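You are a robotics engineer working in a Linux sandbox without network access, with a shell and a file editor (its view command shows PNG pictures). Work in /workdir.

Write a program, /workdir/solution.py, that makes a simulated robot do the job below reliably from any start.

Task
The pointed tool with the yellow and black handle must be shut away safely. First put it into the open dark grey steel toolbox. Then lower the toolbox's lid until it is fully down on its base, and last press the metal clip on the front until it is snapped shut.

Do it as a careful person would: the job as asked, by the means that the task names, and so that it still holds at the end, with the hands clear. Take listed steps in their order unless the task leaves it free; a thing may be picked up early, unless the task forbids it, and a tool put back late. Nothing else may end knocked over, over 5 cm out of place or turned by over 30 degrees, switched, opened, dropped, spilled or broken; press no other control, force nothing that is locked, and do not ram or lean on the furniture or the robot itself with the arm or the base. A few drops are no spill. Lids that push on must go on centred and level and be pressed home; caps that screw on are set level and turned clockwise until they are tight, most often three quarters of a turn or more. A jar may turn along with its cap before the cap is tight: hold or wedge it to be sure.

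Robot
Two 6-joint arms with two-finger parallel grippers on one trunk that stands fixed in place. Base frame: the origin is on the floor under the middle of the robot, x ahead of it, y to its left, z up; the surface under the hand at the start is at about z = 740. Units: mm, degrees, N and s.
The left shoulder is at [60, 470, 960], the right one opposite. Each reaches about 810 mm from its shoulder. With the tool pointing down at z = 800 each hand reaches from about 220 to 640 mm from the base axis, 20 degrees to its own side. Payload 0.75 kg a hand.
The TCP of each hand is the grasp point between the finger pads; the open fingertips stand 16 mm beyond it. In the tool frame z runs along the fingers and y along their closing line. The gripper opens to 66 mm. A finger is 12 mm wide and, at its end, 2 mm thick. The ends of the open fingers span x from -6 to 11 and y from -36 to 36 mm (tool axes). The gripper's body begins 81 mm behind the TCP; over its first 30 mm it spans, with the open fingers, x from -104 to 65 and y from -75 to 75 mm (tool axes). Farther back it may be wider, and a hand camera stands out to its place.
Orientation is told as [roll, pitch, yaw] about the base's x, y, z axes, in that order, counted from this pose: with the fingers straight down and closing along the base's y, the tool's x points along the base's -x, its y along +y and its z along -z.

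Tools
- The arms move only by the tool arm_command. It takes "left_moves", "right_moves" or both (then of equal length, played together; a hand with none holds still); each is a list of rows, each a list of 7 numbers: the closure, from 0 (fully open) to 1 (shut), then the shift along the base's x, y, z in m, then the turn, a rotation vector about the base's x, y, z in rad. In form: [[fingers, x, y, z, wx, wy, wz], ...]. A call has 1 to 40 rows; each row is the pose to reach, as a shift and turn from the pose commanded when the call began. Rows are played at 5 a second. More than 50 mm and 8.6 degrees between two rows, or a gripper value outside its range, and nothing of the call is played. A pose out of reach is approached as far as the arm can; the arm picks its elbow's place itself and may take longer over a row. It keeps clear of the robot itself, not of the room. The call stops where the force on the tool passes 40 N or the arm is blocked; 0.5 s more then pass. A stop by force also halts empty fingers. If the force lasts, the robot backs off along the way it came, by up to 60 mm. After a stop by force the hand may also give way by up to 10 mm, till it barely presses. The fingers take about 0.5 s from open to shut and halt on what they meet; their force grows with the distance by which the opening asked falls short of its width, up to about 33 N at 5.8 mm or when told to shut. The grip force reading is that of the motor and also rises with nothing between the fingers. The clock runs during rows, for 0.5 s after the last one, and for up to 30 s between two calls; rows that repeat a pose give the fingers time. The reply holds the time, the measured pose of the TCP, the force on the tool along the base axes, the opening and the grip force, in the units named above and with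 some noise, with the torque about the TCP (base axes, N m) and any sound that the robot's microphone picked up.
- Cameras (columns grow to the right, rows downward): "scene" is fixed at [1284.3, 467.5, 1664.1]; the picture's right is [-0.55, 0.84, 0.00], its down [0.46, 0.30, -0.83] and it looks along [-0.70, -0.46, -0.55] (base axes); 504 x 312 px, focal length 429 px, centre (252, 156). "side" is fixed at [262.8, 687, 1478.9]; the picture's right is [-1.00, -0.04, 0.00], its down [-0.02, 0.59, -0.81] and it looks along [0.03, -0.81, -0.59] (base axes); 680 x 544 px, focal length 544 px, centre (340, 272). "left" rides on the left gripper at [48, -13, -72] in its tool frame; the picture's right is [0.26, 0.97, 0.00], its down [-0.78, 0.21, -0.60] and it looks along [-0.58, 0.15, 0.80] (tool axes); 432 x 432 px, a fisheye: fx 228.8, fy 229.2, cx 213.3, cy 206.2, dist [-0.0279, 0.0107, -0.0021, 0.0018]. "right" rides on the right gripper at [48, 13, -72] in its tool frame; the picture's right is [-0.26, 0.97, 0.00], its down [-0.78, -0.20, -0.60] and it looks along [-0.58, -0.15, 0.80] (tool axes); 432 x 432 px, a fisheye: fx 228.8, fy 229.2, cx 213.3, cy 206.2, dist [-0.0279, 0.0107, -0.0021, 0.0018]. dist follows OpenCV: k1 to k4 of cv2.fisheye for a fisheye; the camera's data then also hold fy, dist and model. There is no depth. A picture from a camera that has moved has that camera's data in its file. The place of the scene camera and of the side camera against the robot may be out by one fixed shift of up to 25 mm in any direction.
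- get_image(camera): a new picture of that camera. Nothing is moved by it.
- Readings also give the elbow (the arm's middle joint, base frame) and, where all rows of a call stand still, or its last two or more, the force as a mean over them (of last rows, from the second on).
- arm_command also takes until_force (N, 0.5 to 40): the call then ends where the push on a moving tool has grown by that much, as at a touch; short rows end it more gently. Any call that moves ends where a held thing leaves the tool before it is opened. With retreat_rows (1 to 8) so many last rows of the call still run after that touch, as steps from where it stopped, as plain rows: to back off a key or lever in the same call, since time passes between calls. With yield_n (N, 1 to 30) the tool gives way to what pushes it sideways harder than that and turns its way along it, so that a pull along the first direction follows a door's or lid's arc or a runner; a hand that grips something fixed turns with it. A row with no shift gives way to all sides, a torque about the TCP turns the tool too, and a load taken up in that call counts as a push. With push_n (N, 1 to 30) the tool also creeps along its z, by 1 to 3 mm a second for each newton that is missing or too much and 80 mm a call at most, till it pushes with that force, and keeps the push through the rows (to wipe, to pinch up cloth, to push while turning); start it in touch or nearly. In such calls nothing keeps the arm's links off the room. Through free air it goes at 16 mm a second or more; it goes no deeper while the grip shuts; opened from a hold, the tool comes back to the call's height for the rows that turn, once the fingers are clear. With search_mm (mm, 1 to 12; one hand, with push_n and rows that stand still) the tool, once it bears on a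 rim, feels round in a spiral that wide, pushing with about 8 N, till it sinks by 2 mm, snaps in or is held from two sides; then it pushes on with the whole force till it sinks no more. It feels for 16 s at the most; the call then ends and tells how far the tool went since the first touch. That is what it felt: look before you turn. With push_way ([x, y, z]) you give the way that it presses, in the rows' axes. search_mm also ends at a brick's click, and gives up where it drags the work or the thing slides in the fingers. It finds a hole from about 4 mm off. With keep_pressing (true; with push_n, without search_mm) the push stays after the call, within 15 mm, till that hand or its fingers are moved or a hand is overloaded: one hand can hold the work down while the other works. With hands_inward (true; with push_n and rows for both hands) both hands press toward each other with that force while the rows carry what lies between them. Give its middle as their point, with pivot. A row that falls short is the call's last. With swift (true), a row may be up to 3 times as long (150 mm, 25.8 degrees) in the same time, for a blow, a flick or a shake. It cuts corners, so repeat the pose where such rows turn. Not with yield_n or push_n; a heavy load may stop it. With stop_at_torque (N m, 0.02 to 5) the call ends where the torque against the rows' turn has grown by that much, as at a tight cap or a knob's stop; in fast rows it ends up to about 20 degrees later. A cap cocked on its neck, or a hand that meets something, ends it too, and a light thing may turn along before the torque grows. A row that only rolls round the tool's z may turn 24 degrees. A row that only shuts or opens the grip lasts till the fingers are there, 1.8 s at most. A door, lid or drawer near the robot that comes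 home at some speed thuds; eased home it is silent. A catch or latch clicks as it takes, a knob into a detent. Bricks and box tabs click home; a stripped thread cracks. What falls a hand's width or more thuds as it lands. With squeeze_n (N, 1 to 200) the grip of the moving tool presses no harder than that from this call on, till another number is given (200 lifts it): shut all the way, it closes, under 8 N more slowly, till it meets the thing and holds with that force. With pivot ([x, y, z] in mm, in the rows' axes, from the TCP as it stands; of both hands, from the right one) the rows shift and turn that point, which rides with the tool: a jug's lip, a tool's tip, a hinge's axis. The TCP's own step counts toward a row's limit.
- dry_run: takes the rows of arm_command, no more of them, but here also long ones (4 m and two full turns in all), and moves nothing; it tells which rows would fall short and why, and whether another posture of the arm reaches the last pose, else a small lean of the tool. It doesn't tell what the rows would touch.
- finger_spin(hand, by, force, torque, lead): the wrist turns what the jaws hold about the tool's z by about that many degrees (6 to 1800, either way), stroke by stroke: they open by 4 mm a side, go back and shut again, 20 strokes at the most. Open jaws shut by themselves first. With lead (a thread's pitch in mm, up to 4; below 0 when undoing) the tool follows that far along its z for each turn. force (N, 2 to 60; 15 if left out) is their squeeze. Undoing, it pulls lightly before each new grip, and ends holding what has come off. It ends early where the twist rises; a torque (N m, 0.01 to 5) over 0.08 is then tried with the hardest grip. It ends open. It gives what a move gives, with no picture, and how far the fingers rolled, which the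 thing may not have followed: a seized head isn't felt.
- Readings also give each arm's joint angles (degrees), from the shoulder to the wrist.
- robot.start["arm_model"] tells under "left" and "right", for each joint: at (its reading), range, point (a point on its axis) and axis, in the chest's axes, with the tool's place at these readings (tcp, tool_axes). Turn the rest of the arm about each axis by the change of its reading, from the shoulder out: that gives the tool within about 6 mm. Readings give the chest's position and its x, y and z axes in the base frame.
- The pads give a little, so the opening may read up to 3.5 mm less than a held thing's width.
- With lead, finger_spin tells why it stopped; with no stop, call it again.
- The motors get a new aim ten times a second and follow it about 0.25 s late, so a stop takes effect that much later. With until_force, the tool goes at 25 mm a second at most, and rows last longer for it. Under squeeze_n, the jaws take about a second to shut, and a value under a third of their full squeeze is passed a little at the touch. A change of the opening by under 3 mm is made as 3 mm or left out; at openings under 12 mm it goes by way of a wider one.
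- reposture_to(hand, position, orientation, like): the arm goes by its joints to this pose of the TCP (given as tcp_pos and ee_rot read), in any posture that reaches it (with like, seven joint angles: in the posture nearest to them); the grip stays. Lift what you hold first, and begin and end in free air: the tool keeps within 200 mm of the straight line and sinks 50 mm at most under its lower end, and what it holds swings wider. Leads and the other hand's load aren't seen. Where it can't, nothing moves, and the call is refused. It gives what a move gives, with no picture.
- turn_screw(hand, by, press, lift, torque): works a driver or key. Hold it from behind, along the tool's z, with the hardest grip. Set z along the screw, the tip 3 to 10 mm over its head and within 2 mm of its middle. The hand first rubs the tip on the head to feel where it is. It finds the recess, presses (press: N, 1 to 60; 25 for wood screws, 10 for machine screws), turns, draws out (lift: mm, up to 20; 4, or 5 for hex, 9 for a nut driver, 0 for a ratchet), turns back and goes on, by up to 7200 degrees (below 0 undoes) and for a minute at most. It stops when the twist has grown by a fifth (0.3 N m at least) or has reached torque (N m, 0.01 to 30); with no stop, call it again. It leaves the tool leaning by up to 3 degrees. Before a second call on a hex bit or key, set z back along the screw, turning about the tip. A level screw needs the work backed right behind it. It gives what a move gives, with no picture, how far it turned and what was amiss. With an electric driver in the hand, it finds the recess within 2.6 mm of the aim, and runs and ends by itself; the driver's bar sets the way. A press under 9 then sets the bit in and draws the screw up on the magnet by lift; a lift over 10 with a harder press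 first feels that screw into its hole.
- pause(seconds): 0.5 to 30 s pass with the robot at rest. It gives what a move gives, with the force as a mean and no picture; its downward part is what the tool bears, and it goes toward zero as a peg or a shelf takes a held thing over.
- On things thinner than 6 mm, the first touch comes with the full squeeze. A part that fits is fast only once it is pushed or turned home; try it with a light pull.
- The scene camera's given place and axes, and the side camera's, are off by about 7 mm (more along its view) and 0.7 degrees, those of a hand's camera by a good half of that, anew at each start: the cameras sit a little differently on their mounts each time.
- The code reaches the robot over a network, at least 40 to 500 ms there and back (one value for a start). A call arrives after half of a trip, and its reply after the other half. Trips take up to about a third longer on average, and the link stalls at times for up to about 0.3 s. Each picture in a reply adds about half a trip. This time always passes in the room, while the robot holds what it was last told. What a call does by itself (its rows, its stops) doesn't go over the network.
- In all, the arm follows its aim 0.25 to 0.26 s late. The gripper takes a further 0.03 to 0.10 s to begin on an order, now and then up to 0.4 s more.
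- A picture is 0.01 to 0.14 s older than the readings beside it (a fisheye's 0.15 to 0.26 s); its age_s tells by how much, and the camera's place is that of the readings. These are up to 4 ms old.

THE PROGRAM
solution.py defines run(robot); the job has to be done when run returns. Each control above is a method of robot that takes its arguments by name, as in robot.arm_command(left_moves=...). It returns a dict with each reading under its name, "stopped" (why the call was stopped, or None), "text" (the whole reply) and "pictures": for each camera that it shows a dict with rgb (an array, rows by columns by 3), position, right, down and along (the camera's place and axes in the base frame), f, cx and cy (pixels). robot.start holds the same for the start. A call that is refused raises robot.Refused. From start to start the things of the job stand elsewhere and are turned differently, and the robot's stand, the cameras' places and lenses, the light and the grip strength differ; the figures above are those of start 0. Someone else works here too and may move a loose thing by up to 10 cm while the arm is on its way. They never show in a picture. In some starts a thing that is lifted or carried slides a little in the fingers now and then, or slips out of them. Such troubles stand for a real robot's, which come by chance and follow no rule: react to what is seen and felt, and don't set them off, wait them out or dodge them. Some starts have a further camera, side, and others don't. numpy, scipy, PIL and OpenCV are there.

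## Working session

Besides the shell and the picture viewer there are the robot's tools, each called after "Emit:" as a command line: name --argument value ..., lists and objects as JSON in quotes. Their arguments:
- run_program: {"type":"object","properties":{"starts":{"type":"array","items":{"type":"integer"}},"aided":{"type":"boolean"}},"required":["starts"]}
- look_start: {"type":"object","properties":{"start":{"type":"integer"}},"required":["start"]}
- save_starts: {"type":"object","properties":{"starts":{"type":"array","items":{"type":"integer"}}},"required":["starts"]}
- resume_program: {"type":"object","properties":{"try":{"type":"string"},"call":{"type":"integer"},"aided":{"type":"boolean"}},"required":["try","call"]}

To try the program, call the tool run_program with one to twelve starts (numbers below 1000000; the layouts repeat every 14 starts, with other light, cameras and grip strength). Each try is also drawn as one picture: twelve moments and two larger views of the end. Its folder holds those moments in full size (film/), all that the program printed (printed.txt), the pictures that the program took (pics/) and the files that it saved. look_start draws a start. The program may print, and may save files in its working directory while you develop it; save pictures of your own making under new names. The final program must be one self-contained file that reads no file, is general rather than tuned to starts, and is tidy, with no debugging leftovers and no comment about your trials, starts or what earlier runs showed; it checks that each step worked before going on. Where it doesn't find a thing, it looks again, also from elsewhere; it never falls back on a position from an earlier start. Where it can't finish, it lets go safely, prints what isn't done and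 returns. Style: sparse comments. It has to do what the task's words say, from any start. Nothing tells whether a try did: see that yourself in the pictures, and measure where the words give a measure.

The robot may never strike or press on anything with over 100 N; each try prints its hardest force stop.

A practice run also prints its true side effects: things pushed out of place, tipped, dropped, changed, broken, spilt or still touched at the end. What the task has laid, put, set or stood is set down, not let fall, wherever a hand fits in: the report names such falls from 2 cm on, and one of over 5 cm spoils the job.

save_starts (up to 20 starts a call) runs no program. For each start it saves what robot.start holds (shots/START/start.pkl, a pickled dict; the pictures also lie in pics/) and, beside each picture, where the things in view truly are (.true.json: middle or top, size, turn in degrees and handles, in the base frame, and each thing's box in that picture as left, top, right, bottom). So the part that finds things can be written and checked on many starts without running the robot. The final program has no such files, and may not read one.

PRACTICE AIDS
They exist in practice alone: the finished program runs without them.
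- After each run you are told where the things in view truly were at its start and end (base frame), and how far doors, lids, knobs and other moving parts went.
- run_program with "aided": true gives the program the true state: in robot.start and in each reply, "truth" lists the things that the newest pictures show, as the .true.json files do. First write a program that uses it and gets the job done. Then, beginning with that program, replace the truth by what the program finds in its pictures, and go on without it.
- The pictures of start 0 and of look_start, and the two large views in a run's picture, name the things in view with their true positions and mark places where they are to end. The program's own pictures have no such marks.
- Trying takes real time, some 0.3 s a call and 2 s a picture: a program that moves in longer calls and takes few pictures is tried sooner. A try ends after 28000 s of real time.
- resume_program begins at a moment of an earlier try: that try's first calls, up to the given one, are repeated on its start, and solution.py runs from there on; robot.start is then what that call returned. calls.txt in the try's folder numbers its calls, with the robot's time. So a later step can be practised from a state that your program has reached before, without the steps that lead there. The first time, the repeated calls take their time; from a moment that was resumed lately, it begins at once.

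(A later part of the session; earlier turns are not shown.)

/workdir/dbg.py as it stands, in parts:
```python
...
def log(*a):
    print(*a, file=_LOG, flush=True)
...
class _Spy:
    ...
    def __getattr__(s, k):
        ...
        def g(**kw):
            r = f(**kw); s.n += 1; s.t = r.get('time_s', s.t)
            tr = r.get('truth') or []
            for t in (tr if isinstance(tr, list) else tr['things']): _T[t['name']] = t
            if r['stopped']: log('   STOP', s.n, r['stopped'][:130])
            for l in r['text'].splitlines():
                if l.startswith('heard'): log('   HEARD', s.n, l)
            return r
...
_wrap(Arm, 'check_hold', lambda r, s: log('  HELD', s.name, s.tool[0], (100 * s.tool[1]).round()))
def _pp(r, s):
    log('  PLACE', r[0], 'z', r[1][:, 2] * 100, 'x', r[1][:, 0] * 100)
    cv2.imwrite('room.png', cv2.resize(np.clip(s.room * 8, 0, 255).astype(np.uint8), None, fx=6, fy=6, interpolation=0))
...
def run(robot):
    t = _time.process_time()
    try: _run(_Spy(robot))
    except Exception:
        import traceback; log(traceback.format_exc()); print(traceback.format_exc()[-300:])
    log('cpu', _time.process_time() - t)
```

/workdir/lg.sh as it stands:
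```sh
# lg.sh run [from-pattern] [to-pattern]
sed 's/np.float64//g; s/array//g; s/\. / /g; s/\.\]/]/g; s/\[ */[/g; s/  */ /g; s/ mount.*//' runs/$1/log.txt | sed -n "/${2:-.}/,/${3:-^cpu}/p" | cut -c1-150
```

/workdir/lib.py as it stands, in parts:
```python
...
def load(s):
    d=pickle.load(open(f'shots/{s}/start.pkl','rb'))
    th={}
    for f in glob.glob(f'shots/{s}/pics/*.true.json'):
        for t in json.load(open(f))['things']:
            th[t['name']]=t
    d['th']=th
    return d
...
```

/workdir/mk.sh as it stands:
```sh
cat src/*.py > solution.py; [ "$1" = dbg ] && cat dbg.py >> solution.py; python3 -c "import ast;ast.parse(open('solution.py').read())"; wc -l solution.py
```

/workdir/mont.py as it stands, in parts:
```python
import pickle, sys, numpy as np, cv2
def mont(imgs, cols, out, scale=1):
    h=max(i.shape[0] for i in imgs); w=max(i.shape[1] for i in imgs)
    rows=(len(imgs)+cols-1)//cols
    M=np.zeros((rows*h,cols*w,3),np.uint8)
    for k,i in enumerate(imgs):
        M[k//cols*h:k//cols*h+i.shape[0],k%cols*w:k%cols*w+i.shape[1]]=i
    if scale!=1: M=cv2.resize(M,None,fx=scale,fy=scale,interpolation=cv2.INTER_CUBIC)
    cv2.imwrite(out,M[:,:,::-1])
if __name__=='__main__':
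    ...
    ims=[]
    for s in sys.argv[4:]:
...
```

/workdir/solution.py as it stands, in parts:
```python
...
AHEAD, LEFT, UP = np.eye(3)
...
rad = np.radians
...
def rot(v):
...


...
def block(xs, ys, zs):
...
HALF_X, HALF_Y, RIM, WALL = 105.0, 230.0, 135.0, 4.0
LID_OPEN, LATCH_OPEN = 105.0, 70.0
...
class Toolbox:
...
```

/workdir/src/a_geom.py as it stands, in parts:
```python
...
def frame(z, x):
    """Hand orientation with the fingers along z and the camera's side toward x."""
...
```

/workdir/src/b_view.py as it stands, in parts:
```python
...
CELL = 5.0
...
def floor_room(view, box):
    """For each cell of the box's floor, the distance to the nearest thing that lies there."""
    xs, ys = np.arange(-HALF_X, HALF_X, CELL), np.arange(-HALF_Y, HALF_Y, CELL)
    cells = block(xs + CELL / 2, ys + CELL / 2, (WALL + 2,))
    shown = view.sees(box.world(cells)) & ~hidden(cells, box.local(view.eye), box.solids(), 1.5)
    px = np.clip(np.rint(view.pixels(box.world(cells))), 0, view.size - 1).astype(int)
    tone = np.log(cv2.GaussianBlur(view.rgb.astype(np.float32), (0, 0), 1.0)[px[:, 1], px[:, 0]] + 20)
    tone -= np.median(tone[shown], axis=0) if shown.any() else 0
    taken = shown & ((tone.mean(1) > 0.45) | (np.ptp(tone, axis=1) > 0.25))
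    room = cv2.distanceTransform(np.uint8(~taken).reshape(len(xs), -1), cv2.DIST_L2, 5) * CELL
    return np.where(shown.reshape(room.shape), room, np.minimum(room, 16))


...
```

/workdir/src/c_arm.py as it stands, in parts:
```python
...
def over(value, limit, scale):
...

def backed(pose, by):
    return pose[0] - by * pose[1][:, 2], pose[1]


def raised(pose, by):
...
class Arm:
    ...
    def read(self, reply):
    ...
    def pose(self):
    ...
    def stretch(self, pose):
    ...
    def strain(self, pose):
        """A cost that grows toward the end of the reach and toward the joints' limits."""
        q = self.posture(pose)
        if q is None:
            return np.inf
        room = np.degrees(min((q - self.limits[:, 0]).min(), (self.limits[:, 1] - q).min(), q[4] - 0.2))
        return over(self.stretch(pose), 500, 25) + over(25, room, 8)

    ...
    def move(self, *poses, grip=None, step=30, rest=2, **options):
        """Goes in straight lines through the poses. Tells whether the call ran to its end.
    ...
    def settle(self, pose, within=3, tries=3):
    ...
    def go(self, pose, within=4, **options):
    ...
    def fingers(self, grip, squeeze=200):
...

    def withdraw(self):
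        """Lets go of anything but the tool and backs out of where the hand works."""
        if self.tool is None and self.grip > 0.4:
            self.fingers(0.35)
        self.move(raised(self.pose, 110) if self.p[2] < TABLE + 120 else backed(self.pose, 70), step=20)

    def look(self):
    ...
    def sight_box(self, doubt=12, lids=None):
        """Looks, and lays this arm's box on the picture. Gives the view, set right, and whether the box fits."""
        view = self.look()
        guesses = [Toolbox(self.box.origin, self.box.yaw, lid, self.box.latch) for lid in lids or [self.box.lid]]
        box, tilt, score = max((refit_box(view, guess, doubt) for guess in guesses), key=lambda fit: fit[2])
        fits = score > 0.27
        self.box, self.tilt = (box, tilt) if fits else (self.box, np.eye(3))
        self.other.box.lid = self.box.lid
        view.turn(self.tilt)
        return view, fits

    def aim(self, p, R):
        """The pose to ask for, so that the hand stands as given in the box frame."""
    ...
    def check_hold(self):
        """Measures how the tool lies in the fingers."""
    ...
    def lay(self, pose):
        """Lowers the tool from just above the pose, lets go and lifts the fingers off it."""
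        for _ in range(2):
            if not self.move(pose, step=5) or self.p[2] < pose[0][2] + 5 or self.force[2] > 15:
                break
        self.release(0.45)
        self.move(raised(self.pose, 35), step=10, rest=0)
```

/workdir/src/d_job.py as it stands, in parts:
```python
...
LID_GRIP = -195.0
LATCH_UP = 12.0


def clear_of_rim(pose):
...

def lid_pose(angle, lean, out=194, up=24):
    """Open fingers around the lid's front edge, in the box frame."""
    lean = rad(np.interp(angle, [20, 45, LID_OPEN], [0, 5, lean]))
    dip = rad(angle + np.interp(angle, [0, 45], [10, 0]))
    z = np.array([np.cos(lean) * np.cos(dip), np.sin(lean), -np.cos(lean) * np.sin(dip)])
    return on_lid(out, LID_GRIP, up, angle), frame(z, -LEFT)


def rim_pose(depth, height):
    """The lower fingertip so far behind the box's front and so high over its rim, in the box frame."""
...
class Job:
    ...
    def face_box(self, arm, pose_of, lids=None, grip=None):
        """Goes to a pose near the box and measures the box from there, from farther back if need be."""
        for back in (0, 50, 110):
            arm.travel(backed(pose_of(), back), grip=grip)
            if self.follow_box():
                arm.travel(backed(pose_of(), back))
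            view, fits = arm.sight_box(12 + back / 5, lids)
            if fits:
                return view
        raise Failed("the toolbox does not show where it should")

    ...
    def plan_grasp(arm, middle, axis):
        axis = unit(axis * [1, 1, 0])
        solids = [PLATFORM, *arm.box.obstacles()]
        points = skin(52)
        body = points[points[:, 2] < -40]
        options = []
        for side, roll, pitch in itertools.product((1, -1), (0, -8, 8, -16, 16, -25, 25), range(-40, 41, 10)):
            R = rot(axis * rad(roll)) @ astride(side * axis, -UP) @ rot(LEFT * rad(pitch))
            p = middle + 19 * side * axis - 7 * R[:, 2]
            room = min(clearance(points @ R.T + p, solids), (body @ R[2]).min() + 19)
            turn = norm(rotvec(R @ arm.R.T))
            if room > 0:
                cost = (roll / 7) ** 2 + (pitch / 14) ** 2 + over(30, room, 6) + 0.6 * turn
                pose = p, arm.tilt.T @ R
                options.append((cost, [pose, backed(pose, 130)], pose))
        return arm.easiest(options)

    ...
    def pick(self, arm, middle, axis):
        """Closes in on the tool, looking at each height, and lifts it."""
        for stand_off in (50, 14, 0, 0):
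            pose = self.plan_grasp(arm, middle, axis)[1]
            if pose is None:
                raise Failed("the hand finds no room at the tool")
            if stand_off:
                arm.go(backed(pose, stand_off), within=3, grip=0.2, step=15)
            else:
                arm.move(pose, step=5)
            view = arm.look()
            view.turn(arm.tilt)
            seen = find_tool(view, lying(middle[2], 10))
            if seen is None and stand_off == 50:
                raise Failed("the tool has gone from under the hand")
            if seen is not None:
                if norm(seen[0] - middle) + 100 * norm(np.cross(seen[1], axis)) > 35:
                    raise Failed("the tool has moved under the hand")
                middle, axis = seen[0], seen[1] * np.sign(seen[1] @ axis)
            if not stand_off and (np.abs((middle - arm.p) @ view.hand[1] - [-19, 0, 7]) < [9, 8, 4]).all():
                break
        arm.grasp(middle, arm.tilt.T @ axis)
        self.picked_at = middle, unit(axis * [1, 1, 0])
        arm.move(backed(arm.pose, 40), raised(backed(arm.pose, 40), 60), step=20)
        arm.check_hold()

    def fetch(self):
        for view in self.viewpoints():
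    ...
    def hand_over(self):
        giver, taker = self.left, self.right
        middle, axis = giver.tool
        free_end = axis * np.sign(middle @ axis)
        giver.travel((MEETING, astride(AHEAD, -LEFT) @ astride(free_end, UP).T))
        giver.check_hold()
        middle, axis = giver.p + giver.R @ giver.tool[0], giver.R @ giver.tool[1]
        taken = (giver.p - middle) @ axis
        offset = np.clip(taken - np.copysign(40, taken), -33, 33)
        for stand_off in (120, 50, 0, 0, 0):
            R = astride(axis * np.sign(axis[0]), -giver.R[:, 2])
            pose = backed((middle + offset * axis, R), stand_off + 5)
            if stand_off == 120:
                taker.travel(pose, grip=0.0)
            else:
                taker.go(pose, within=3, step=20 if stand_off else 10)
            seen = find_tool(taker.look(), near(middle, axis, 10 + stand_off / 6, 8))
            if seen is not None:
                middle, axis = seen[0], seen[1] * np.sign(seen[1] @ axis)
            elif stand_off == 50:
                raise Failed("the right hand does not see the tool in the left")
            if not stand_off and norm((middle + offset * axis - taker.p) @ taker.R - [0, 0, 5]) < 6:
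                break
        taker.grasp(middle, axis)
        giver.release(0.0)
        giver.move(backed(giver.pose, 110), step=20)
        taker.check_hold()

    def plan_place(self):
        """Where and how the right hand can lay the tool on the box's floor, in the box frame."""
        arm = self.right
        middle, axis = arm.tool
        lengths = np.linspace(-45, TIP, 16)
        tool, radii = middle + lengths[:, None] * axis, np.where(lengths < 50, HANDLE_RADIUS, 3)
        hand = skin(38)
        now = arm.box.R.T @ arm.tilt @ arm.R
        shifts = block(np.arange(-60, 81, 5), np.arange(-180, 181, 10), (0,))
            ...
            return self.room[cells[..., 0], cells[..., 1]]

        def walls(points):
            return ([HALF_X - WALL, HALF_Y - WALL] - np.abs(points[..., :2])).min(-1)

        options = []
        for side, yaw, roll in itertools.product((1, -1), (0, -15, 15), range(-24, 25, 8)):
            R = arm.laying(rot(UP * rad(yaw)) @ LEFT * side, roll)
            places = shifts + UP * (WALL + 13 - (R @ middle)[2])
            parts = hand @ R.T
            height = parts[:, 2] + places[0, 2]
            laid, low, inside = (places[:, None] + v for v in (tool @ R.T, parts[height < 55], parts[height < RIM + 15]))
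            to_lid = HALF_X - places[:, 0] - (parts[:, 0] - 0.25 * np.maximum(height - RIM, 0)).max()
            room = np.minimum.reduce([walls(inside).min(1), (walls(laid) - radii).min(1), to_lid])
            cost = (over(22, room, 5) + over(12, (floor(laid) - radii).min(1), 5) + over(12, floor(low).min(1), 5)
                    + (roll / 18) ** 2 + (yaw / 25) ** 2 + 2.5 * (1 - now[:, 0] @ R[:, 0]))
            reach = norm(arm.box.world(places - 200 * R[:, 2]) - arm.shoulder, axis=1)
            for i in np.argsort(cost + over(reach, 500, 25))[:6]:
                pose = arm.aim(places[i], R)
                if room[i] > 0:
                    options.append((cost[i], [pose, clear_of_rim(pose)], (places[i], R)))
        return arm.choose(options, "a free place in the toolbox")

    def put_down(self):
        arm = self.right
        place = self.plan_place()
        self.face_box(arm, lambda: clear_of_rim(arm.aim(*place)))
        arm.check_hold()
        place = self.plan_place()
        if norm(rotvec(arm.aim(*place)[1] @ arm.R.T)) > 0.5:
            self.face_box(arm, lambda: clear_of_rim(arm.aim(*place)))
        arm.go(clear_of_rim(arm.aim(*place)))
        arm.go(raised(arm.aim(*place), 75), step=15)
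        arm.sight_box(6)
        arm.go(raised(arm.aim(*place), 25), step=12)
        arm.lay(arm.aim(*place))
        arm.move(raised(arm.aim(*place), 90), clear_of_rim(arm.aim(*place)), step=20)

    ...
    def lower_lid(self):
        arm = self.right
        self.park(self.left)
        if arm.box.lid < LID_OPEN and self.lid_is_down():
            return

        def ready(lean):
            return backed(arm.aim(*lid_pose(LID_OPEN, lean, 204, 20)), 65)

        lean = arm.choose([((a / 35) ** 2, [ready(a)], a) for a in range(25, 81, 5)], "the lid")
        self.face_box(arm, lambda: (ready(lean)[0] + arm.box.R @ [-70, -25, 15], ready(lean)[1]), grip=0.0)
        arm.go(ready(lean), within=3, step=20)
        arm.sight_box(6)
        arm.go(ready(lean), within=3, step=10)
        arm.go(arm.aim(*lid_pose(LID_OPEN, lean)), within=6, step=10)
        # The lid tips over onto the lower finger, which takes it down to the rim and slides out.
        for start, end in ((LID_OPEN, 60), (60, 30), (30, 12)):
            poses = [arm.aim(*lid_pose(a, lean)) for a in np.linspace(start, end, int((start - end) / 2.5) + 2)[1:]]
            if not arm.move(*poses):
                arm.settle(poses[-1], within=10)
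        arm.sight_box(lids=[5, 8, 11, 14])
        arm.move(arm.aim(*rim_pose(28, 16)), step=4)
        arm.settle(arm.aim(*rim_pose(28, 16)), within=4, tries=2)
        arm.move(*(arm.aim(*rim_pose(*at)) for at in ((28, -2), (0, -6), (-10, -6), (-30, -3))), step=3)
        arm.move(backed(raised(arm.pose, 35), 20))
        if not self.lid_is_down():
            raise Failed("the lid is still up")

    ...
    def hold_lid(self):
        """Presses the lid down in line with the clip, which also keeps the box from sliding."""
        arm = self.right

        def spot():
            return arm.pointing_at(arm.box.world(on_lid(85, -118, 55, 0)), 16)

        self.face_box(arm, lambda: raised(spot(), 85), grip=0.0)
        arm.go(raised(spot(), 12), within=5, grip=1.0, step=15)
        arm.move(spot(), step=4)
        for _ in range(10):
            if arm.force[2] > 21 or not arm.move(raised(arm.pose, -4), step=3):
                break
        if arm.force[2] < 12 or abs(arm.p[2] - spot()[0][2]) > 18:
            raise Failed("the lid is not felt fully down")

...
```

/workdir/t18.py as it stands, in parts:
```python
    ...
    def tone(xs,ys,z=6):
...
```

```bash
cd /workdir && python3 - <<'E'
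import re
def sub(f,a,b,n=1):
    s=open(f).read(); assert s.count(a)==n,(f,a,s.count(a)); open(f,'w').write(s.replace(a,b))
B,C,D='src/b_view.py','src/c_arm.py','src/d_job.py'
sub(B,'''    """For each cell of the box's floor, the distance to the nearest thing that lies there."""''','''    """For each cell of the box's floor, the signed distance to the things that lie there."""''')
sub(B,'''    tone -= np.median(tone[shown], axis=0) if shown.any() else 0
    taken = shown & ((tone.mean(1) > 0.45) | (np.ptp(tone, axis=1) > 0.25))
    room = cv2.distanceTransform(np.uint8(~taken).reshape(len(xs), -1), cv2.DIST_L2, 5) * CELL
    return np.where(shown.reshape(room.shape), room, np.minimum(room, 16))
''','''    tone = np.column_stack([tone.mean(1), tone - tone.mean(1, keepdims=True)])
    tone -= np.median(tone[shown], axis=0) if shown.any() else 0
    taken = shown & ((tone[:, 0] > 0.55) | (np.ptp(tone[:, 1:], axis=1) > 0.3))
    outside, inside = (cv2.distanceTransform(np.uint8(m).reshape(len(xs), -1), cv2.DIST_L2, 5) for m in (~taken, taken))
    room = (outside - inside) * CELL
    return np.where(shown.reshape(room.shape), room, np.minimum(room, 16))
''')
sub(C,'''        self.box, self.tilt = (box, tilt) if fits else (self.box, np.eye(3))
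''','''        if fits:
            self.box, self.tilt = box, tilt
''')
sub(C,'''        return over(self.stretch(pose), 500, 25) + over(25, room, 8)''','''        return over(self.stretch(pose), 500, 25) + over(260, self.stretch(pose), 25) + over(25, room, 8)''')
sub(C,'''def backed(pose, by):''','''def tip_depth(R, gap):
    """How far the lowest corner of the fingertips lies under the TCP."""
    return -(block((-6, 11), (-gap / 2 - 2, gap / 2 + 2), (16,)) @ R[2]).min()


def backed(pose, by):''')
sub(C,'''    def withdraw(self):
        """Lets go of anything but the tool and backs out of where the hand works."""
        if self.tool is None and self.grip > 0.4:
            self.fingers(0.35)
''','''    def bear_down(self, force, most):
        """Sinks in short steps till the hand presses with that force. Tells whether it does."""
        lowest = self.p[2] - most
        for _ in range(16):
            if self.force[2] > force or self.p[2] < lowest or not self.move(raised(self.pose, -5), step=3):
                break
        return self.force[2] > force

    def withdraw(self):
        """Lets go of anything but the tool and backs out of where the hand works."""
        if self.tool is None and self.grip > 0.4 and self.gap > 14:
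            self.fingers(0.2)
''')
sub(C,'''or self.force[2] > 15:''','''or self.force[2] > 11:''')
sub(D,'''            p = middle + 19 * side * axis - 7 * R[:, 2]
''','''            p = middle + 19 * side * axis + (tip_depth(R, 40) - 9.5) * R[:, 2] / R[2, 2]
''')
sub(D,'''over(30, room, 6) + 0.6 * turn
''','''over(30, room, 6) + 0.6 * turn - side * arm.side
''')
sub(D,'''            if stand_off:
                arm.go(backed(pose, stand_off), within=3, grip=0.2, step=15)
            else:
                arm.move(pose, step=5)
''','''            if stand_off:
                arm.go(backed(pose, stand_off), within=3, grip=0.2, step=15)
            elif arm.force[2] < 11 and arm.p[2] > pose[0][2] + 3:
                arm.move(pose, grip=0.4, step=5)
            else:
                break
''')
sub(D,'''            if not stand_off and (np.abs((middle - arm.p) @ view.hand[1] - [-19, 0, 7]) < [9, 8, 4]).all():
                break
''','')
sub(D,"stand_off + 5)","stand_off + 7)")
sub(D,"- [0, 0, 5]) < 6","- [0, 0, 7]) < 6")
sub(D,'''            places = shifts + UP * (WALL + 13 - (R @ middle)[2])
''','''            places = shifts + UP * (WALL + max(13 - (R @ middle)[2], tip_depth(R, 36) + 1))
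''')
sub(D,'''(yaw / 25) ** 2 + 2.5 * (1 - now[:, 0] @ R[:, 0]))''','''(yaw / 25) ** 2 + steady * (1 - now[:, 0] @ R[:, 0]))''')
sub(D,"def plan_place(self):","def plan_place(self, steady=0.0):")
sub(D,'''        arm.check_hold()
        place = self.plan_place()
''','''        arm.check_hold()
        place = self.plan_place(steady=2.5)
''')
sub(D,'''        arm.go(raised(arm.aim(*place), 75), step=15)
        arm.sight_box(6)
        arm.go(raised(arm.aim(*place), 25), step=12)
''','''        arm.go(raised(arm.aim(*place), 70), step=15)
        arm.move(raised(arm.aim(*place), 25), step=12)
''')
sub(D,'''        for _ in range(10):
            if arm.force[2] > 21 or not arm.move(raised(arm.pose, -4), step=3):
                break
        if arm.force[2] < 12 or''','''        arm.bear_down(20, 25)
        if arm.force[2] < 12 or''')
sub('dbg.py',"r = f(**kw); s.n += 1;","r = f(**kw); s.n += 1; _REC.append((s.n, k, kw, {a: b for a, b in r.items() if a not in ('pictures', 'truth')}));")
sub('dbg.py',"_T = {}\n","_T = {}; _REC = []\n")
sub('dbg.py',"    log('cpu', _time.process_time() - t)","    log('cpu', _time.process_time() - t)\n    import pickle; pickle.dump(({a: b for a, b in robot.start.items() if a not in ('pictures', 'truth')}, _REC), open('rec.pkl', 'wb'))")
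sub('dbg.py',"def _pp(r, s):","def _pp(r, s, **k):")
E
cat > res.py <<'E'

def resumed(robot, o, yaw, lid=LID_OPEN, tilt=(0, 0, 0)):
    robot.start = dict(robot.start)
    robot.start['pictures'] = {n: robot.get_image(camera=n)['pictures'][n] for n in ('left', 'right')}
    job = Job(robot)
    for a in job.arms: a.box = Toolbox(o, rad(yaw), lid); a.tilt = rot(rad(tilt))
    return job
E
cat > x.py <<'E'
def _run(robot):
    job = resumed(robot, [454,-104,734], -6.8, 8, [1.7,2.2,-4.3]); arm = job.right
    d = arm.box.R[:,0]
    arm.move(rest=8, push_n=4, push_way=[0,0,-1])
    for i in range(4):
        arm.move((arm.p - 10*d, arm.R), step=3, rest=0, push_n=4, push_way=[0,0,-1])
        arm.look()
E
sh mk.sh dbg; cat res.py x.py >> solution.py; python3 t18.py >/dev/null
```

```text
1351 solution.py
```

Emit:
resume_program --try "010_start4" --call 75

```text
start 4: the program ran to its end; ended at 197 s after 11 calls; force stops 0; side effects: none; picture: runs/011_start4/film.png
truly, at the start (base frame, mm): punch-down tool middle [408.0, 221.0, 752.0], turned 153.0 degrees; steel toolbox middle [457.0, -105.0, 807.0], turned -97.0 degrees; steel toolbox lid middle [615.0, -124.0, 970.0], turned to 105.0 degrees (shut 0.0, open 105.0); toolbox latch middle [296.0, -152.0, 809.0], turned to 70.0 degrees (shut 0.0, open 70.0); wire nut middle [401.0, -274.0, 755.0], turned -90.0 degrees; wire nut middle [405.0, -240.0, 755.0], turned -96.0 degrees; pull grip box middle [432.0, -178.0, 764.0], turned -99.0 degrees; screwdriver middle [377.0, -153.0, 756.0], turned -98.0 degrees; outlet box middle [469.0, -3.0, 778.0], turned -97.0 degrees; cable tie roll middle [465.0, 70.0, 753.0], turned -98.0 degrees; wall plate middle [474.0, -87.0, 747.0], turned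 -94.0 degrees
truly, at the end (base frame, mm): punch-down tool middle [462.0, -243.0, 756.0], turned -102.0 degrees; steel toolbox middle [457.0, -105.0, 807.0], turned -97.0 degrees; steel toolbox lid middle [457.0, -105.0, 904.0], turned to -0.0 degrees (shut 0.0, open 105.0); toolbox latch middle [296.0, -152.0, 809.0], turned to 70.0 degrees (shut 0.0, open 70.0); wire nut middle [401.0, -274.0, 755.0], turned -90.0 degrees; wire nut middle [405.0, -240.0, 755.0], turned -96.0 degrees; pull grip box middle [399.0, -171.0, 764.0], turned -104.0 degrees; screwdriver middle [367.0, -151.0, 756.0], turned -104.0 degrees; wall plate middle [474.0, -87.0, 747.0], turned -94.0 degrees; keystone jack middle [566.0, -420.0, 755.0], turned -98.0 degrees; keystone jack middle [567.0, -451.0, 755.0], turned -107.0 degrees; outlet box middle [469.0, -3.0, 778.0], turned -97.0 degrees; keystone jack middle [571.0, -487.0, 755.0], turned -114.0 degrees; keystone jack middle [618.0, -422.0, 755.0], turned -108.0 degrees; keystone jack middle [616.0, -455.0, 755.0], turned -97.0 degrees; jacks bin middle [615.0, -460.0, 762.0], turned -90.0 degrees
truly, parts that move: steel toolbox lid turns from 0 (shut) to 105 (open) degrees: 105 at the start, -0 to 105 on the way, -0 at the end; toolbox latch turns from 0 (shut) to 70 (open) degrees: 70 at the start, 70 to 70 on the way, 70 at the end; insert press handle slides from 0 (shut) to 62 (open) mm: -0 at the start, -0 to -0 on the way, -0 at the end; cell tester test button slides from 0 (shut) to 3 (open) mm: -0 at the start, -0 to -0 on the way, -0 at the end
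```

```bash
cd /workdir && sh lg.sh 011_start4; python3 - <<'E'
import pickle
s,R=pickle.load(open('runs/011_start4/rec.pkl','rb'))
print(R[2][3]['text']); print(R[3][3]['text'][:400])
E
```

```text
 3 r t188 p[351 -285 923] err[0 0 0] gap65 F[-5 0 12] oF[4 -0 -1] st233 q[64 6 146 -98 64 60]
 4 r t190 p[345 -285 922] err[4 -0 -0] gap65 F[7 1 9] oF[3 -0 -1] st231 q[65 6 146 -97 65 61]
 HEARD 6 heard: thud
 6 r t192 p[334 -284 919] err[-1 -0 -3] gap66 F[3 3 5] oF[4 -1 0] st227 q[68 6 147 -95 67 62]
 8 r t195 p[323 -282 910] err[-1 0 -8] gap66 F[3 2 5] oF[2 -1 -0] st224 q[70 8 148 -94 67 64]
 10 r t197 p[313 -280 904] err[-0 0 -6] gap66 F[3 2 5] oF[3 -2 -0] st222 q[73 9 148 -92 68 66]
cpu 0.564764051
time_s: 188.1
left_tcp_pos: [312.3, 399.8, 1062.5]
left_ee_rot: [-0.6, 1.2, -1.6]
left_contact_force: [3.6, -0.9, -0.8]
left_mean force: [3.74, -0.65, 0.02]
left_ft_torque: [-0.04, 0.04, -0.04]
left_finger_gap: 65.9
left_grip_force: 0.0
left_joint angles: [14.9, -17.7, 0.0, 108.0, 0.9, 90.8, 13.2]
left_elbow: [27.0, 479.0, 1263.9]
right_tcp_pos: [351.0, -285.3, 922.6]
right_ee_rot: [-71.1, 0.5, 83.4]
right_contact_force: [-5.1, 0.8, 11.9]
right_mean force: [-1.04, 1.98, 5.67]
right_ft_torque: [-0.03, 0.9, 0.09]
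right_finger_gap: 65.3
right_grip_force: 0.1
right_joint angles: [63.5, 6.0, 0.0, 146.0, -98.3, 64.2, 60.0]
right_elbow: [100.0, -389.0, 1252.0]
right joints allow a turn about the tool's z of: [110.0, -230.0]
chest position: [-0.2, -0.1, 959.8]
chest axes: [[1.0, 0.0, 0.0003], [0.0, 1.0, 0.0], [-0.0003, 0.0, 1.0]]
time_s: 189.8
left_tcp_pos: [312.2, 399.8, 1062.6]
left_ee_rot: [-0.6, 1.2, -1.6]
left_contact_force: [3.0, -0.6, -1.4]
left_ft_torque: [-0.06, 0.05, -0.01]
left_finger_gap: 65.9
left_grip_force: 0.0
left_joint angles: [14.9, -17.7, 0.0, 108.0, 0.9, 90.8, 13.2]
left_elbow: [27.0, 479.0, 1263.9]
right_tcp_pos: [344.7, -285.0, 922.5]
right_ee_rot: [-71.5, 0.2, 83.1]
right_contact_force: [6.8, 0.6, 9
```

```bash
cd /workdir && ls runs/011_start4/pics runs/011_start4/film; python3 - <<'E'
import glob,cv2,numpy as np
from mont import mont
fs=sorted(glob.glob('runs/011_start4/pics/*right.png'))
print(fs)
ims=[(255*(cv2.imread(f)[:,:,::-1]/255.)**.6).astype(np.uint8) for f in fs[-5:-1]]
mont(ims,2,'v/a.png',1.2)
E
```

```text
runs/011_start4/film:
00_0s.png
01_18s.png
02_34s.png
03_46s.png
04_65s.png
05_79s.png
06_101s.png
07_114s.png
08_131s.png
09_152s.png
10_184s.png
11_197s.png

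runs/011_start4/pics:
099_right.json
099_right.png
100_left.json
100_left.png
101_right.json
101_right.png
104_right.json
104_right.png
106_right.json
106_right.png
109_right.json
109_right.png
111_right.json
111_right.png
['runs/011_start4/pics/099_right.png', 'runs/011_start4/pics/101_right.png', 'runs/011_start4/pics/104_right.png', 'runs/011_start4/pics/106_right.png', 'runs/011_start4/pics/109_right.png', 'runs/011_start4/pics/111_right.png']
```

View /workdir/v/a.png

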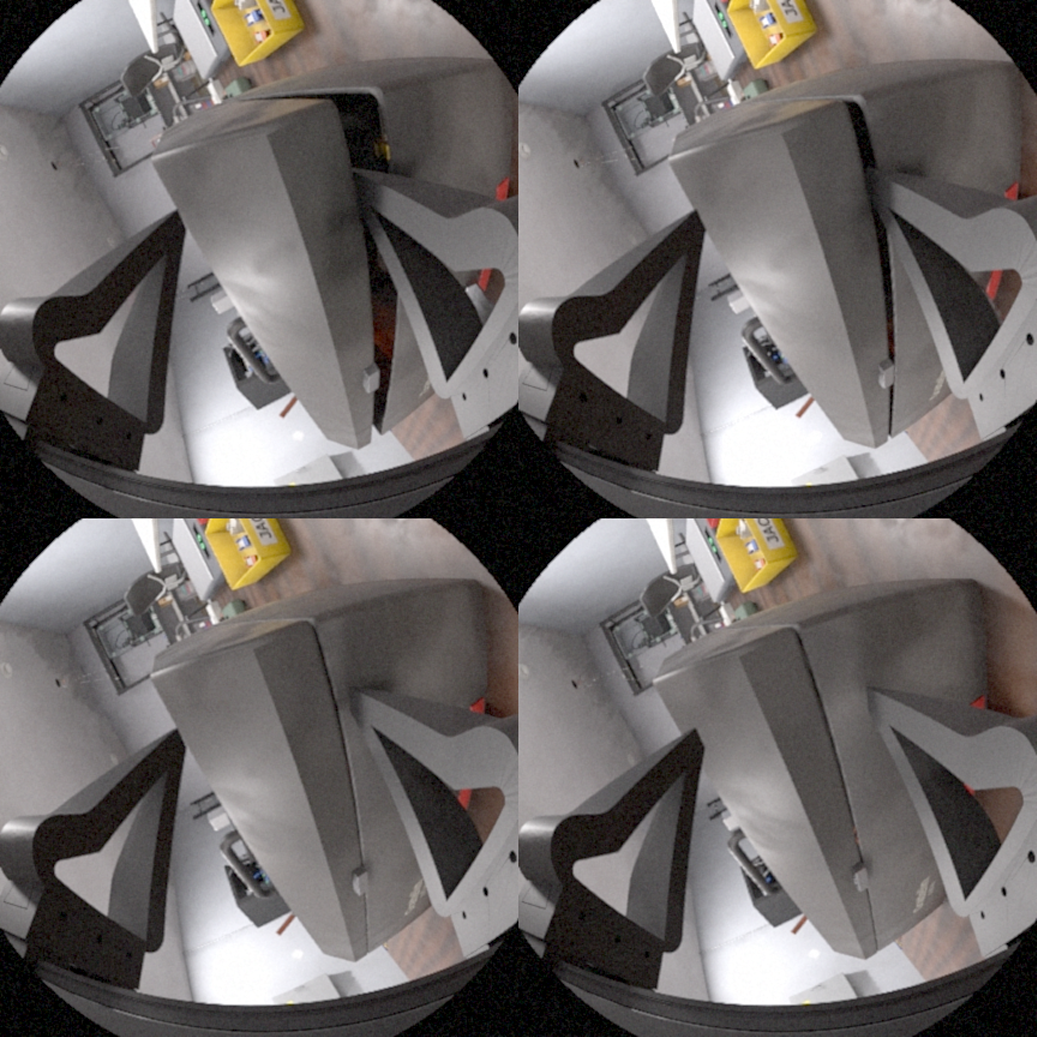

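```bash
cd /workdir && cat > ed.py <<'E'
def sub(f,a,b,n=1):
    s=open(f).read(); assert s.count(a)==n,(f,a,s.count(a)); open(f,'w').write(s.replace(a,b))
A,B,C,D='src/a_geom.py','src/b_view.py','src/c_arm.py','src/d_job.py'
E
python3 - <<'E'
from ed import *
sub(C,''' + over(260, self.stretch(pose), 25)''','')
sub(D,'''def lid_pose(angle, lean, out=194, up=24):
    """Open fingers around the lid's front edge, in the box frame."""
''','''def lid_pose(angle, lean, short=0, up=24):
    """Open fingers around the lid's front edge, in the box frame."""
    out = np.interp(angle, [60, LID_OPEN], [186, 194]) + short
''')
sub(D,"lid_pose(LID_OPEN, lean, 204, 20)","lid_pose(LID_OPEN, lean, 10, 20)")
sub(D,'''        arm.move(arm.aim(*rim_pose(28, 16)), step=4)
        arm.settle(arm.aim(*rim_pose(28, 16)), within=4, tries=2)
        arm.move(*(arm.aim(*rim_pose(*at)) for at in ((28, -2), (0, -6), (-10, -6), (-30, -3))), step=3)
        arm.move(backed(raised(arm.pose, 35), 20))
''','''        arm.move(arm.aim(*rim_pose(30, 16)), step=4)
        arm.move(rest=8, **LIGHT_PUSH)
        out = -arm.box.R[:, 0]
        arm.move((arm.p + 30 * out - 6 * UP, arm.R), (arm.p + 50 * out - 6 * UP, arm.R), step=3, rest=0, **LIGHT_PUSH)
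        arm.move((arm.p + 15 * out, arm.R), (arm.p + 30 * out + 45 * UP, arm.R), step=15)
''')
sub(D,"LATCH_UP = 12.0\n",'LATCH_UP = 12.0\nLIGHT_PUSH = dict(push_n=4, push_way=[0, 0, -1])\n')
E
sh mk.sh dbg
```

```text
1354 solution.py
```

Emit:
run_program --starts '[2,3,18,7]'

```text
start 2: the program ran to its end; ended at 431 s after 173 calls; force stops 5, the hardest at 40 N; side effects: punch-down tool was let fall 3 cm into its place; picture: runs/012_start2/film.png
truly, at the start (base frame, mm): punch-down tool middle [405.0, 162.0, 752.0], turned 178.0 degrees; steel toolbox middle [451.0, -114.0, 807.0], turned -130.0 degrees; steel toolbox lid middle [573.0, -215.0, 970.0], turned to 105.0 degrees (shut 0.0, open 105.0); toolbox latch middle [291.0, -66.0, 809.0], turned to 70.0 degrees (shut 0.0, open 70.0); wire nut middle [313.0, -225.0, 755.0], turned -123.0 degrees; wire nut middle [334.0, -199.0, 755.0], turned -128.0 degrees; pull grip box middle [390.0, -162.0, 764.0], turned -132.0 degrees; screwdriver middle [358.0, -111.0, 756.0], turned -131.0 degrees; outlet box middle [517.0, -35.0, 778.0], turned -130.0 degrees; wall plate middle [475.0, -108.0, 747.0], turned -127.0 degrees
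truly, at the end (base frame, mm): punch-down tool middle [371.0, -145.0, 755.0], turned 40.0 degrees; steel toolbox middle [455.0, -121.0, 807.0], turned -128.0 degrees; steel toolbox lid middle [455.0, -121.0, 904.0], turned to -0.0 degrees (shut 0.0, open 105.0); toolbox latch middle [322.0, -100.0, 846.0], turned to 2.6 degrees (shut 0.0, open 70.0); pull grip box middle [403.0, -168.0, 764.0], turned -129.0 degrees; white lead second plug middle [532.0, 473.0, 746.0], turned 0.0 degrees; keystone jack middle [566.0, -470.0, 755.0], turned -98.0 degrees; white test lead middle [551.0, 324.0, 743.0]; keystone jack middle [567.0, -501.0, 755.0], turned -107.0 degrees; white lead first plug middle [572.0, 448.0, 746.0], turned 0.0 degrees; keystone jack middle [571.0, -537.0, 755.0], turned -114.0 degrees; green lead second plug middle [602.0, 473.0, 746.0], turned 0.0 degrees; keystone jack middle [618.0, -472.0, 755.0], turned -108.0 degrees
truly, parts that move: steel toolbox lid turns from 0 (shut) to 105 (open) degrees: 105 at the start, -0 to 105 on the way, -0 at the end; toolbox latch turns from 0 (shut) to 70 (open) degrees: 70 at the start, 1.8 to 70 on the way, 2.6 at the end; insert press handle slides from 0 (shut) to 62 (open) mm: -0 at the start, -0 to -0 on the way, -0 at the end; insert press power switch turns from -24 (shut) to 24 (open) degrees: -24 at the start, -24 to -24 on the way, -24 at the end
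Not done: press the clip shut (the clip has not snapped shut)

start 3: the program ran to its end; ended at 376 s after 154 calls; force stops 3, the hardest at 40 N; side effects: none; picture: runs/012_start3/film.png
truly, at the start (base frame, mm): punch-down tool middle [467.0, 195.0, 752.0], turned 4.0 degrees; steel toolbox middle [461.0, -104.0, 807.0], turned -127.0 degrees; steel toolbox lid middle [588.0, -200.0, 970.0], turned to 105.0 degrees (shut 0.0, open 105.0); toolbox latch middle [299.0, -63.0, 809.0], turned to 70.0 degrees (shut 0.0, open 70.0); pull grip box middle [402.0, -154.0, 764.0], turned -129.0 degrees; wire nut middle [328.0, -221.0, 755.0], turned -121.0 degrees; screwdriver middle [368.0, -105.0, 756.0], turned -128.0 degrees; wall plate middle [485.0, -97.0, 747.0], turned -125.0 degrees; outlet box middle [523.0, -23.0, 778.0], turned -127.0 degrees
truly, at the end (base frame, mm): steel toolbox middle [463.0, -112.0, 807.0], turned -126.0 degrees; steel toolbox lid middle [463.0, -112.0, 904.0], turned to -0.0 degrees (shut 0.0, open 105.0); toolbox latch middle [331.0, -98.0, 846.0], turned to 0.0 degrees (shut 0.0, open 70.0); white test lead middle [551.0, 374.0, 743.0]; keystone jack middle [566.0, -420.0, 755.0], turned -98.0 degrees; keystone jack middle [567.0, -451.0, 755.0], turned -107.0 degrees; keystone jack middle [571.0, -487.0, 755.0], turned -114.0 degrees; white lead first plug middle [572.0, 498.0, 746.0], turned 0.0 degrees; keystone jack middle [618.0, -422.0, 755.0], turned -108.0 degrees; keystone jack middle [616.0, -455.0, 755.0], turned -97.0 degrees; jacks bin middle [615.0, -460.0, 762.0], turned -90.0 degrees
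truly, parts that move: steel toolbox lid turns from 0 (shut) to 105 (open) degrees: 105 at the start, -0 to 105 on the way, -0 at the end; toolbox latch turns from 0 (shut) to 70 (open) degrees: 70 at the start, 0 to 70 on the way, 0 at the end; insert press power switch turns from -24 (shut) to 24 (open) degrees: -24 at the start, -24 to -24 on the way, -24 at the end; insert press handle slides from 0 (shut) to 62 (open) mm: -0 at the start, -0 to -0 on the way, -0 at the end

start 18: the program ran to its end; ended at 469 s after 186 calls; force stops 4, the hardest at 40 N; side effects: none; picture: runs/012_start18/film.png
truly, at the start (base frame, mm): punch-down tool middle [408.0, 221.0, 752.0], turned 153.0 degrees; steel toolbox middle [457.0, -105.0, 807.0], turned -97.0 degrees; steel toolbox lid middle [615.0, -124.0, 970.0], turned to 105.0 degrees (shut 0.0, open 105.0); toolbox latch middle [296.0, -152.0, 809.0], turned to 70.0 degrees (shut 0.0, open 70.0); screwdriver middle [377.0, -153.0, 756.0], turned -98.0 degrees; pull grip box middle [432.0, -178.0, 764.0], turned -99.0 degrees; wire nut middle [405.0, -240.0, 755.0], turned -96.0 degrees; wire nut middle [402.0, -274.0, 755.0], turned -90.0 degrees; outlet box middle [469.0, -3.0, 778.0], turned -97.0 degrees; cable tie roll middle [465.0, 70.0, 753.0], turned -98.0 degrees; wall plate middle [474.0, -87.0, 747.0], turned -94.0 degrees
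truly, at the end (base frame, mm): punch-down tool middle [504.0, -209.0, 756.0], turned 68.0 degrees; steel toolbox middle [460.0, -109.0, 807.0], turned -96.0 degrees; steel toolbox lid middle [460.0, -109.0, 904.0], turned to -0.0 degrees (shut 0.0, open 105.0); toolbox latch middle [336.0, -162.0, 846.0], turned to 2.6 degrees (shut 0.0, open 70.0); wire nut middle [407.0, -278.0, 755.0], turned -89.0 degrees; wire nut middle [410.0, -244.0, 755.0], turned -95.0 degrees; pull grip box middle [431.0, -179.0, 764.0], turned -103.0 degrees; keystone jack middle [566.0, -420.0, 755.0], turned -98.0 degrees; keystone jack middle [567.0, -451.0, 755.0], turned -107.0 degrees; white test lead middle [551.0, 374.0, 743.0]; white lead second plug middle [532.0, 523.0, 746.0], turned 0.0 degrees; keystone jack middle [571.0, -487.0, 755.0], turned -114.0 degrees; screwdriver middle [381.0, -158.0, 756.0], turned -97.0 degrees; white lead first plug middle [572.0, 498.0, 746.0], turned 0.0 degrees; keystone jack middle [618.0, -422.0, 755.0], turned -108.0 degrees; keystone jack middle [616.0, -454.0, 755.0], turned -97.0 degrees
truly, parts that move: steel toolbox lid turns from 0 (shut) to 105 (open) degrees: 105 at the start, -0 to 105 on the way, -0 at the end; toolbox latch turns from 0 (shut) to 70 (open) degrees: 70 at the start, 2 to 70 on the way, 2.6 at the end; white lead first plug latch tab turns from 0 (shut) to 7 (open) degrees: -0 at the start, -0 to -0 on the way, -0 at the end; insert press handle slides from 0 (shut) to 62 (open) mm: -0 at the start, -0 to -0 on the way, -0 at the end; cell tester test button slides from 0 (shut) to 3 (open) mm: -0 at the start, -0 to -0 on the way, -0 at the end
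Not done: press the clip shut (the clip has not snapped shut)

start 7: the program ran to its end; ended at 424 s after 192 calls; force stops 4, the hardest at 40 N; side effects: none; picture: runs/012_start7/film.png
truly, at the start (base frame, mm): punch-down tool middle [435.0, 249.0, 752.0], turned 117.0 degrees; steel toolbox middle [533.0, -90.0, 807.0], turned -125.0 degrees; steel toolbox lid middle [663.0, -181.0, 970.0], turned to 105.0 degrees (shut 0.0, open 105.0); toolbox latch middle [369.0, -55.0, 809.0], turned to 70.0 degrees (shut 0.0, open 70.0); wire nut middle [404.0, -212.0, 755.0], turned -119.0 degrees; wire nut middle [423.0, -184.0, 755.0], turned -124.0 degrees; pull grip box middle [476.0, -142.0, 764.0], turned -127.0 degrees; screwdriver middle [440.0, -94.0, 756.0], turned -126.0 degrees
truly, at the end (base frame, mm): steel toolbox middle [540.0, -101.0, 807.0], turned -122.0 degrees; steel toolbox lid middle [540.0, -101.0, 904.0], turned to -0.0 degrees (shut 0.0, open 105.0); toolbox latch middle [406.0, -93.0, 846.0], turned to 2.6 degrees (shut 0.0, open 70.0); white test lead middle [601.0, 374.0, 743.0]; keystone jack middle [617.0, -451.0, 755.0], turned -107.0 degrees
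truly, parts that move: steel toolbox lid turns from 0 (shut) to 105 (open) degrees: 105 at the start, -0 to 105 on the way, -0 at the end; toolbox latch turns from 0 (shut) to 70 (open) degrees: 70 at the start, 1.8 to 70 on the way, 2.6 at the end; white lead first plug latch tab turns from 0 (shut) to 7 (open) degrees: -0 at the start, -0 to -0 on the way, -0 at the end; insert press power switch turns from -24 (shut) to 24 (open) degrees: -24 at the start, -24 to -24 on the way, -24 at the end; insert press handle slides from 0 (shut) to 62 (open) mm: -0 at the start, -0 to -0 on the way, -0 at the end; cell tester test button slides from 0 (shut) to 3 (open) mm: -0 at the start, -0 to -0 on the way, -0 at the end
Not done: press the clip shut (the clip has not snapped shut)
```

```bash
cd /workdir; sh lg.sh 012_start2 "== hold_lid" | grep -v "STAY\|SEARCH\|follow" | head -75
```

```text
== hold_lid None
 101 l t265 p[253 -42 904] err[-3 4 -5] gap66 F[-13 10 2] oF[-1 -0 23] st442 q[80 25 97 -59 36 84]
 BOX 103 left [442 -127 740] yaw -39.9 tilt [0.3 -0.2 2.3] [(0, 0.51)]
 LATCH 14.0
 104 l t272 p[263 -63 889] err[-2 0 -1] gap10 F[-14 9 2] oF[-0 -2 22] st454 q[77 29 94 -55 29 78]
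 105 l t275 p[288 -88 890] err[-5 -3 0] gap10 F[-35 18 7] oF[-1 -2 21] st485 q[75 34 85 -48 30 69]
 STOP 106 stopped in row 2 (left hand): the force on the tool passed its limit at 40 N (the readings are from after the stop); the commanded
 106 l t276 p[288 -90 889] err[-3 -1 -1] gap10 F[7 -7 0] oF[-0 -4 -1] st487 q[75 34 84 -47 31 68]
 107 l t278 p[246 -46 907] err[1 1 -7] gap10 F[15 -10 -6] oF[-0 -3 -1] st438 q[79 24 98 -55 31 79]
 108 l t280 p[244 -44 906] err[0 0 0] gap66 F[6 -5 -7] oF[-1 -3 -0] st438 q[79 24 99 -54 32 78]
 BOX 109 left [443 -129 744] yaw -39.9 tilt [0.2 -0.7 2.1] [(0, 0.53)]
!!!! FAILED ('the clip has not snapped shut',)
 110 l t284 p[210 -15 962] err[4 -1 5] gap66 F[14 -11 -4] oF[1 -1 -1] st418 q[83 13 104 -50 37 75]
 111 r t286 p[398 -226 1010] err[-0 0 -13] gap0 F[1 1 -10] oF[12 -9 -3] st482 q[36 11 86 0 82 -0]
 112 r t290 p[399 -221 1048] err[-0 1 15] gap66 F[2 8 7] oF[9 -8 -3] st504 q[36 11 79 0 89 0]
 113 r t292 p[397 -222 1037] err[-1 -1 4] gap66 F[1 2 8] oF[8 -6 -3] st500 q[36 11 80 0 88 0]
 BOX 115 right [458 -124 742] yaw -39.9 tilt [-2.1 -1.7 -1.6] [(0, 0.42)]
 116 r t299 p[398 -227 962] err[-0 0 2] gap0 F[-0 2 8] oF[5 -4 -4] st463 q[36 13 92 0 75 -0]
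 117 r t301 p[398 -226 952] err[0 1 4] gap0 F[1 6 18] oF[6 -4 -3] st459 q[36 14 93 -0 74 -0]
 118 r t303 p[399 -226 952] err[0 0 5] gap0 F[0 4 23] oF[5 -5 -3] st458 q[36 14 93 -0 73 -0]
== hold_lid None
 119 l t308 p[242 -46 927] err[-4 -1 9] gap66 F[-14 11 -0] oF[0 1 23] st439 q[79 22 98 -53 32 77]
 BOX 121 left [440 -126 741] yaw -39.9 tilt [1.2 0.5 2.2] [(0, 0.54)]
 LATCH 6.0
 122 l t315 p[262 -60 889] err[-2 2 -1] gap9 F[-12 9 4] oF[-0 -2 21] st450 q[77 29 95 -58 29 82]
 123 l t316 p[263 -63 890] err[0 1 -0] gap9 F[-13 9 4] oF[-1 -3 20] st451 q[77 29 95 -59 29 82]
 124 l t319 p[290 -88 890] err[-2 -1 -0] gap10 F[-26 15 4] oF[-1 -2 19] st481 q[75 34 86 -51 29 72]
 STOP 125 stopped in row 3 (left hand): the force on the tool passed its limit at 40 N (the readings are from after the stop); the commanded
 125 l t320 p[290 -89 890] err[-6 -1 -0] gap10 F[2 -4 2] oF[-1 -4 -1] st484 q[75 34 85 -49 30 71]
 126 l t322 p[244 -46 907] err[3 0 -8] gap9 F[14 -10 -7] oF[-2 -4 -2] st434 q[79 24 100 -58 30 82]
 127 l t325 p[244 -45 908] err[0 0 0] gap66 F[14 -10 -5] oF[-1 -3 -2] st434 q[80 24 100 -58 31 82]
 BOX 128 left [443 -130 744] yaw -39.9 tilt [0 -1 2] [(0, 0.53)]
!!!! FAILED ('the clip has not snapped shut',)
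 129 l t328 p[207 -13 961] err[2 -1 4] gap66 F[13 -11 -3] oF[-0 -2 -0] st412 q[84 12 106 -53 36 79]
 130 r t330 p[400 -227 1009] err[1 1 -14] gap0 F[-0 -0 -8] oF[11 -9 -4] st490 q[36 12 83 0 85 -0]
 131 r t334 p[399 -226 1038] err[0 2 4] gap66 F[6 20 6] oF[8 -7 -4] st501 q[36 11 80 -0 89 0]
 BOX 133 right [459 -125 742] yaw -39.9 tilt [-2.2 -1.8 -1.7] [(0, 0.43)]
 134 r t342 p[398 -229 976] err[-1 -1 15] gap0 F[1 3 7] oF[6 -5 -3] st462 q[36 11 92 0 75 -0]
 135 r t344 p[398 -229 961] err[0 -1 0] gap0 F[-0 0 6] oF[5 -5 -3] st461 q[36 13 92 0 75 0]
 136 r t346 p[399 -229 952] err[0 -0 4] gap0 F[1 2 16] oF[6 -5 -4] st458 q[36 14 93 0 73 0]
 137 r t347 p[399 -229 952] err[0 -0 5] gap0 F[2 6 24] oF[5 -4 -3] st456 q[36 13 94 0 73 0]
== hold_lid None
 138 l t352 p[244 -46 926] err[-3 1 8] gap66 F[-13 9 2] oF[0 2 22] st441 q[79 22 98 -50 32 75]
 BOX 140 left [441 -127 741] yaw -39.9 tilt [1.1 0.5 2 ] [(0, 0.54)]
 LATCH 4.0
 141 l t360 p[261 -62 889] err[-3 -0 -1] gap10 F[-14 9 5] oF[0 -0 21] st452 q[78 29 95 -58 30 81]
 142 l t361 p[264 -64 890] err[0 0 -1] gap10 F[-13 10 5] oF[0 0 20] st453 q[78 29 94 -59 29 82]
 143 l t364 p[290 -90 891] err[-2 -3 0] gap11 F[-28 15 6] oF[-0 -1 19] st484 q[75 34 85 -50 30 71]
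 STOP 144 stopped in row 2 (left hand): the force on the tool passed its limit at 40 N (the readings are from after the stop); the commanded
 144 l t365 p[289 -93 888] err[-8 -3 -3] gap14 F[11 -9 -0] oF[0 -5 -2] st487 q[75 35 84 -49 30 70]
 145 l t367 p[246 -46 910] err[2 2 -5] gap10 F[14 -10 -6] oF[-0 -4 -2] st436 q[79 24 99 -58 31 81]
 146 l t369 p[245 -44 909] err[0 0 0] gap66 F[7 -4 -7] oF[-0 -3 -1] st436 q[79 24 99 -57 32 81]
 BOX 147 left [442 -133 742] yaw -39.9 tilt [0.6 -0.4 1.5] [(0, 0.52)]
!!!! FAILED ('the clip has not snapped shut',)
 148 l t372 p[208 -16 963] err[3 -2 5] gap66 F[13 -11 -4] oF[1 -3 -1] st417 q[84 13 104 -52 38 78]
 149 r t374 p[400 -230 1009] err[0 1 -14] gap0 F[1 -2 -9] oF[12 -9 -4] st488 q[35 12 84 -0 85 0]
 150 r t379 p[401 -226 1038] err[0 3 5] gap66 F[6 21 7] oF[9 -8 -4] st503 q[36 12 79 -0 89 0]
 BOX 152 right [461 -127 742] yaw -39.9 tilt [-2 -1.7 -2.2] [(0, 0.43)]
 153 r t386 p[398 -231 972] err[-2 -2 11] gap0 F[1 7 6] oF[7 -5 -4] st460 q[35 11 92 0 75 -0]
 154 r t388 p[400 -232 962] err[-0 -2 1] gap0 F[-3 -7 0] oF[5 -4 -4] st460 q[35 13 92 0 75 -0]
 155 r t390 p[403 -230 952] err[1 1 4] gap0 F[-1 1 10] oF[6 -4 -4] st460 q[35 14 92 0 74 -0]
 156 r t391 p[403 -230 952] err[0 0 5] gap0 F[1 7 21] oF[4 -3 -4] st459 q[35 14 93 0 73 -0]
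== hold_lid None
 157 l t396 p[241 -47 926] err[-5 2 9] gap66 F[-12 9 2] oF[1 5 19] st439 q[80 22 98 -54 32 78]
 158 l t398 p[244 -53 916] err[1 -1 -0] gap66 F[-14 10 2] oF[1 3 18] st445 q[80 24 97 -54 32 78]
 BOX 160 left [437 -127 740] yaw -39.9 tilt [2.1 1.4 1.6] [(0, 0.53)]
 LATCH 4.0
 161 l t404 p[259 -63 888] err[-1 1 -2] gap9 F[-12 9 4] oF[-0 2 16] st449 q[78 29 95 -62 29 85]
 162 l t407 p[287 -91 889] err[-0 -2 -1] gap9 F[-16 11 2] oF[-1 1 16] st481 q[76 34 86 -55 29 77]
 163 l t408 p[289 -93 889] err[0 0 0] gap9 F[-18 13 2] oF[-0 0 16] st484 q[75 35 85 -55 30 76]
 164 l t410 p[290 -94 889] err[-2 -0 0] gap10 F[-23 13 7] oF[-0 -0 14] st486 q[75 35 84 -54 30 76]
 165 l t411 p[291 -95 889] err[-2 -0 0] gap9 F[-33 18 8] oF[-0 0 15] st486 q[75 35 84 -54 30 75]
 STOP 166 stopped in row 2 (left hand): the force on the tool passed its limit at 40 N (the readings are from after the stop); the commanded
 166 l t412 p[290 -97 886] err[-8 -2 -3] gap9 F[12 -9 -1] oF[2 -2 -1] st490 q[76 36 83 -53 30 75]
 167 l t415 p[240 -45 909] err[2 2 -4] gap9 F[13 -11 -6] oF[1 -2 -1] st432 q[80 24 100 -62 32 86]
```

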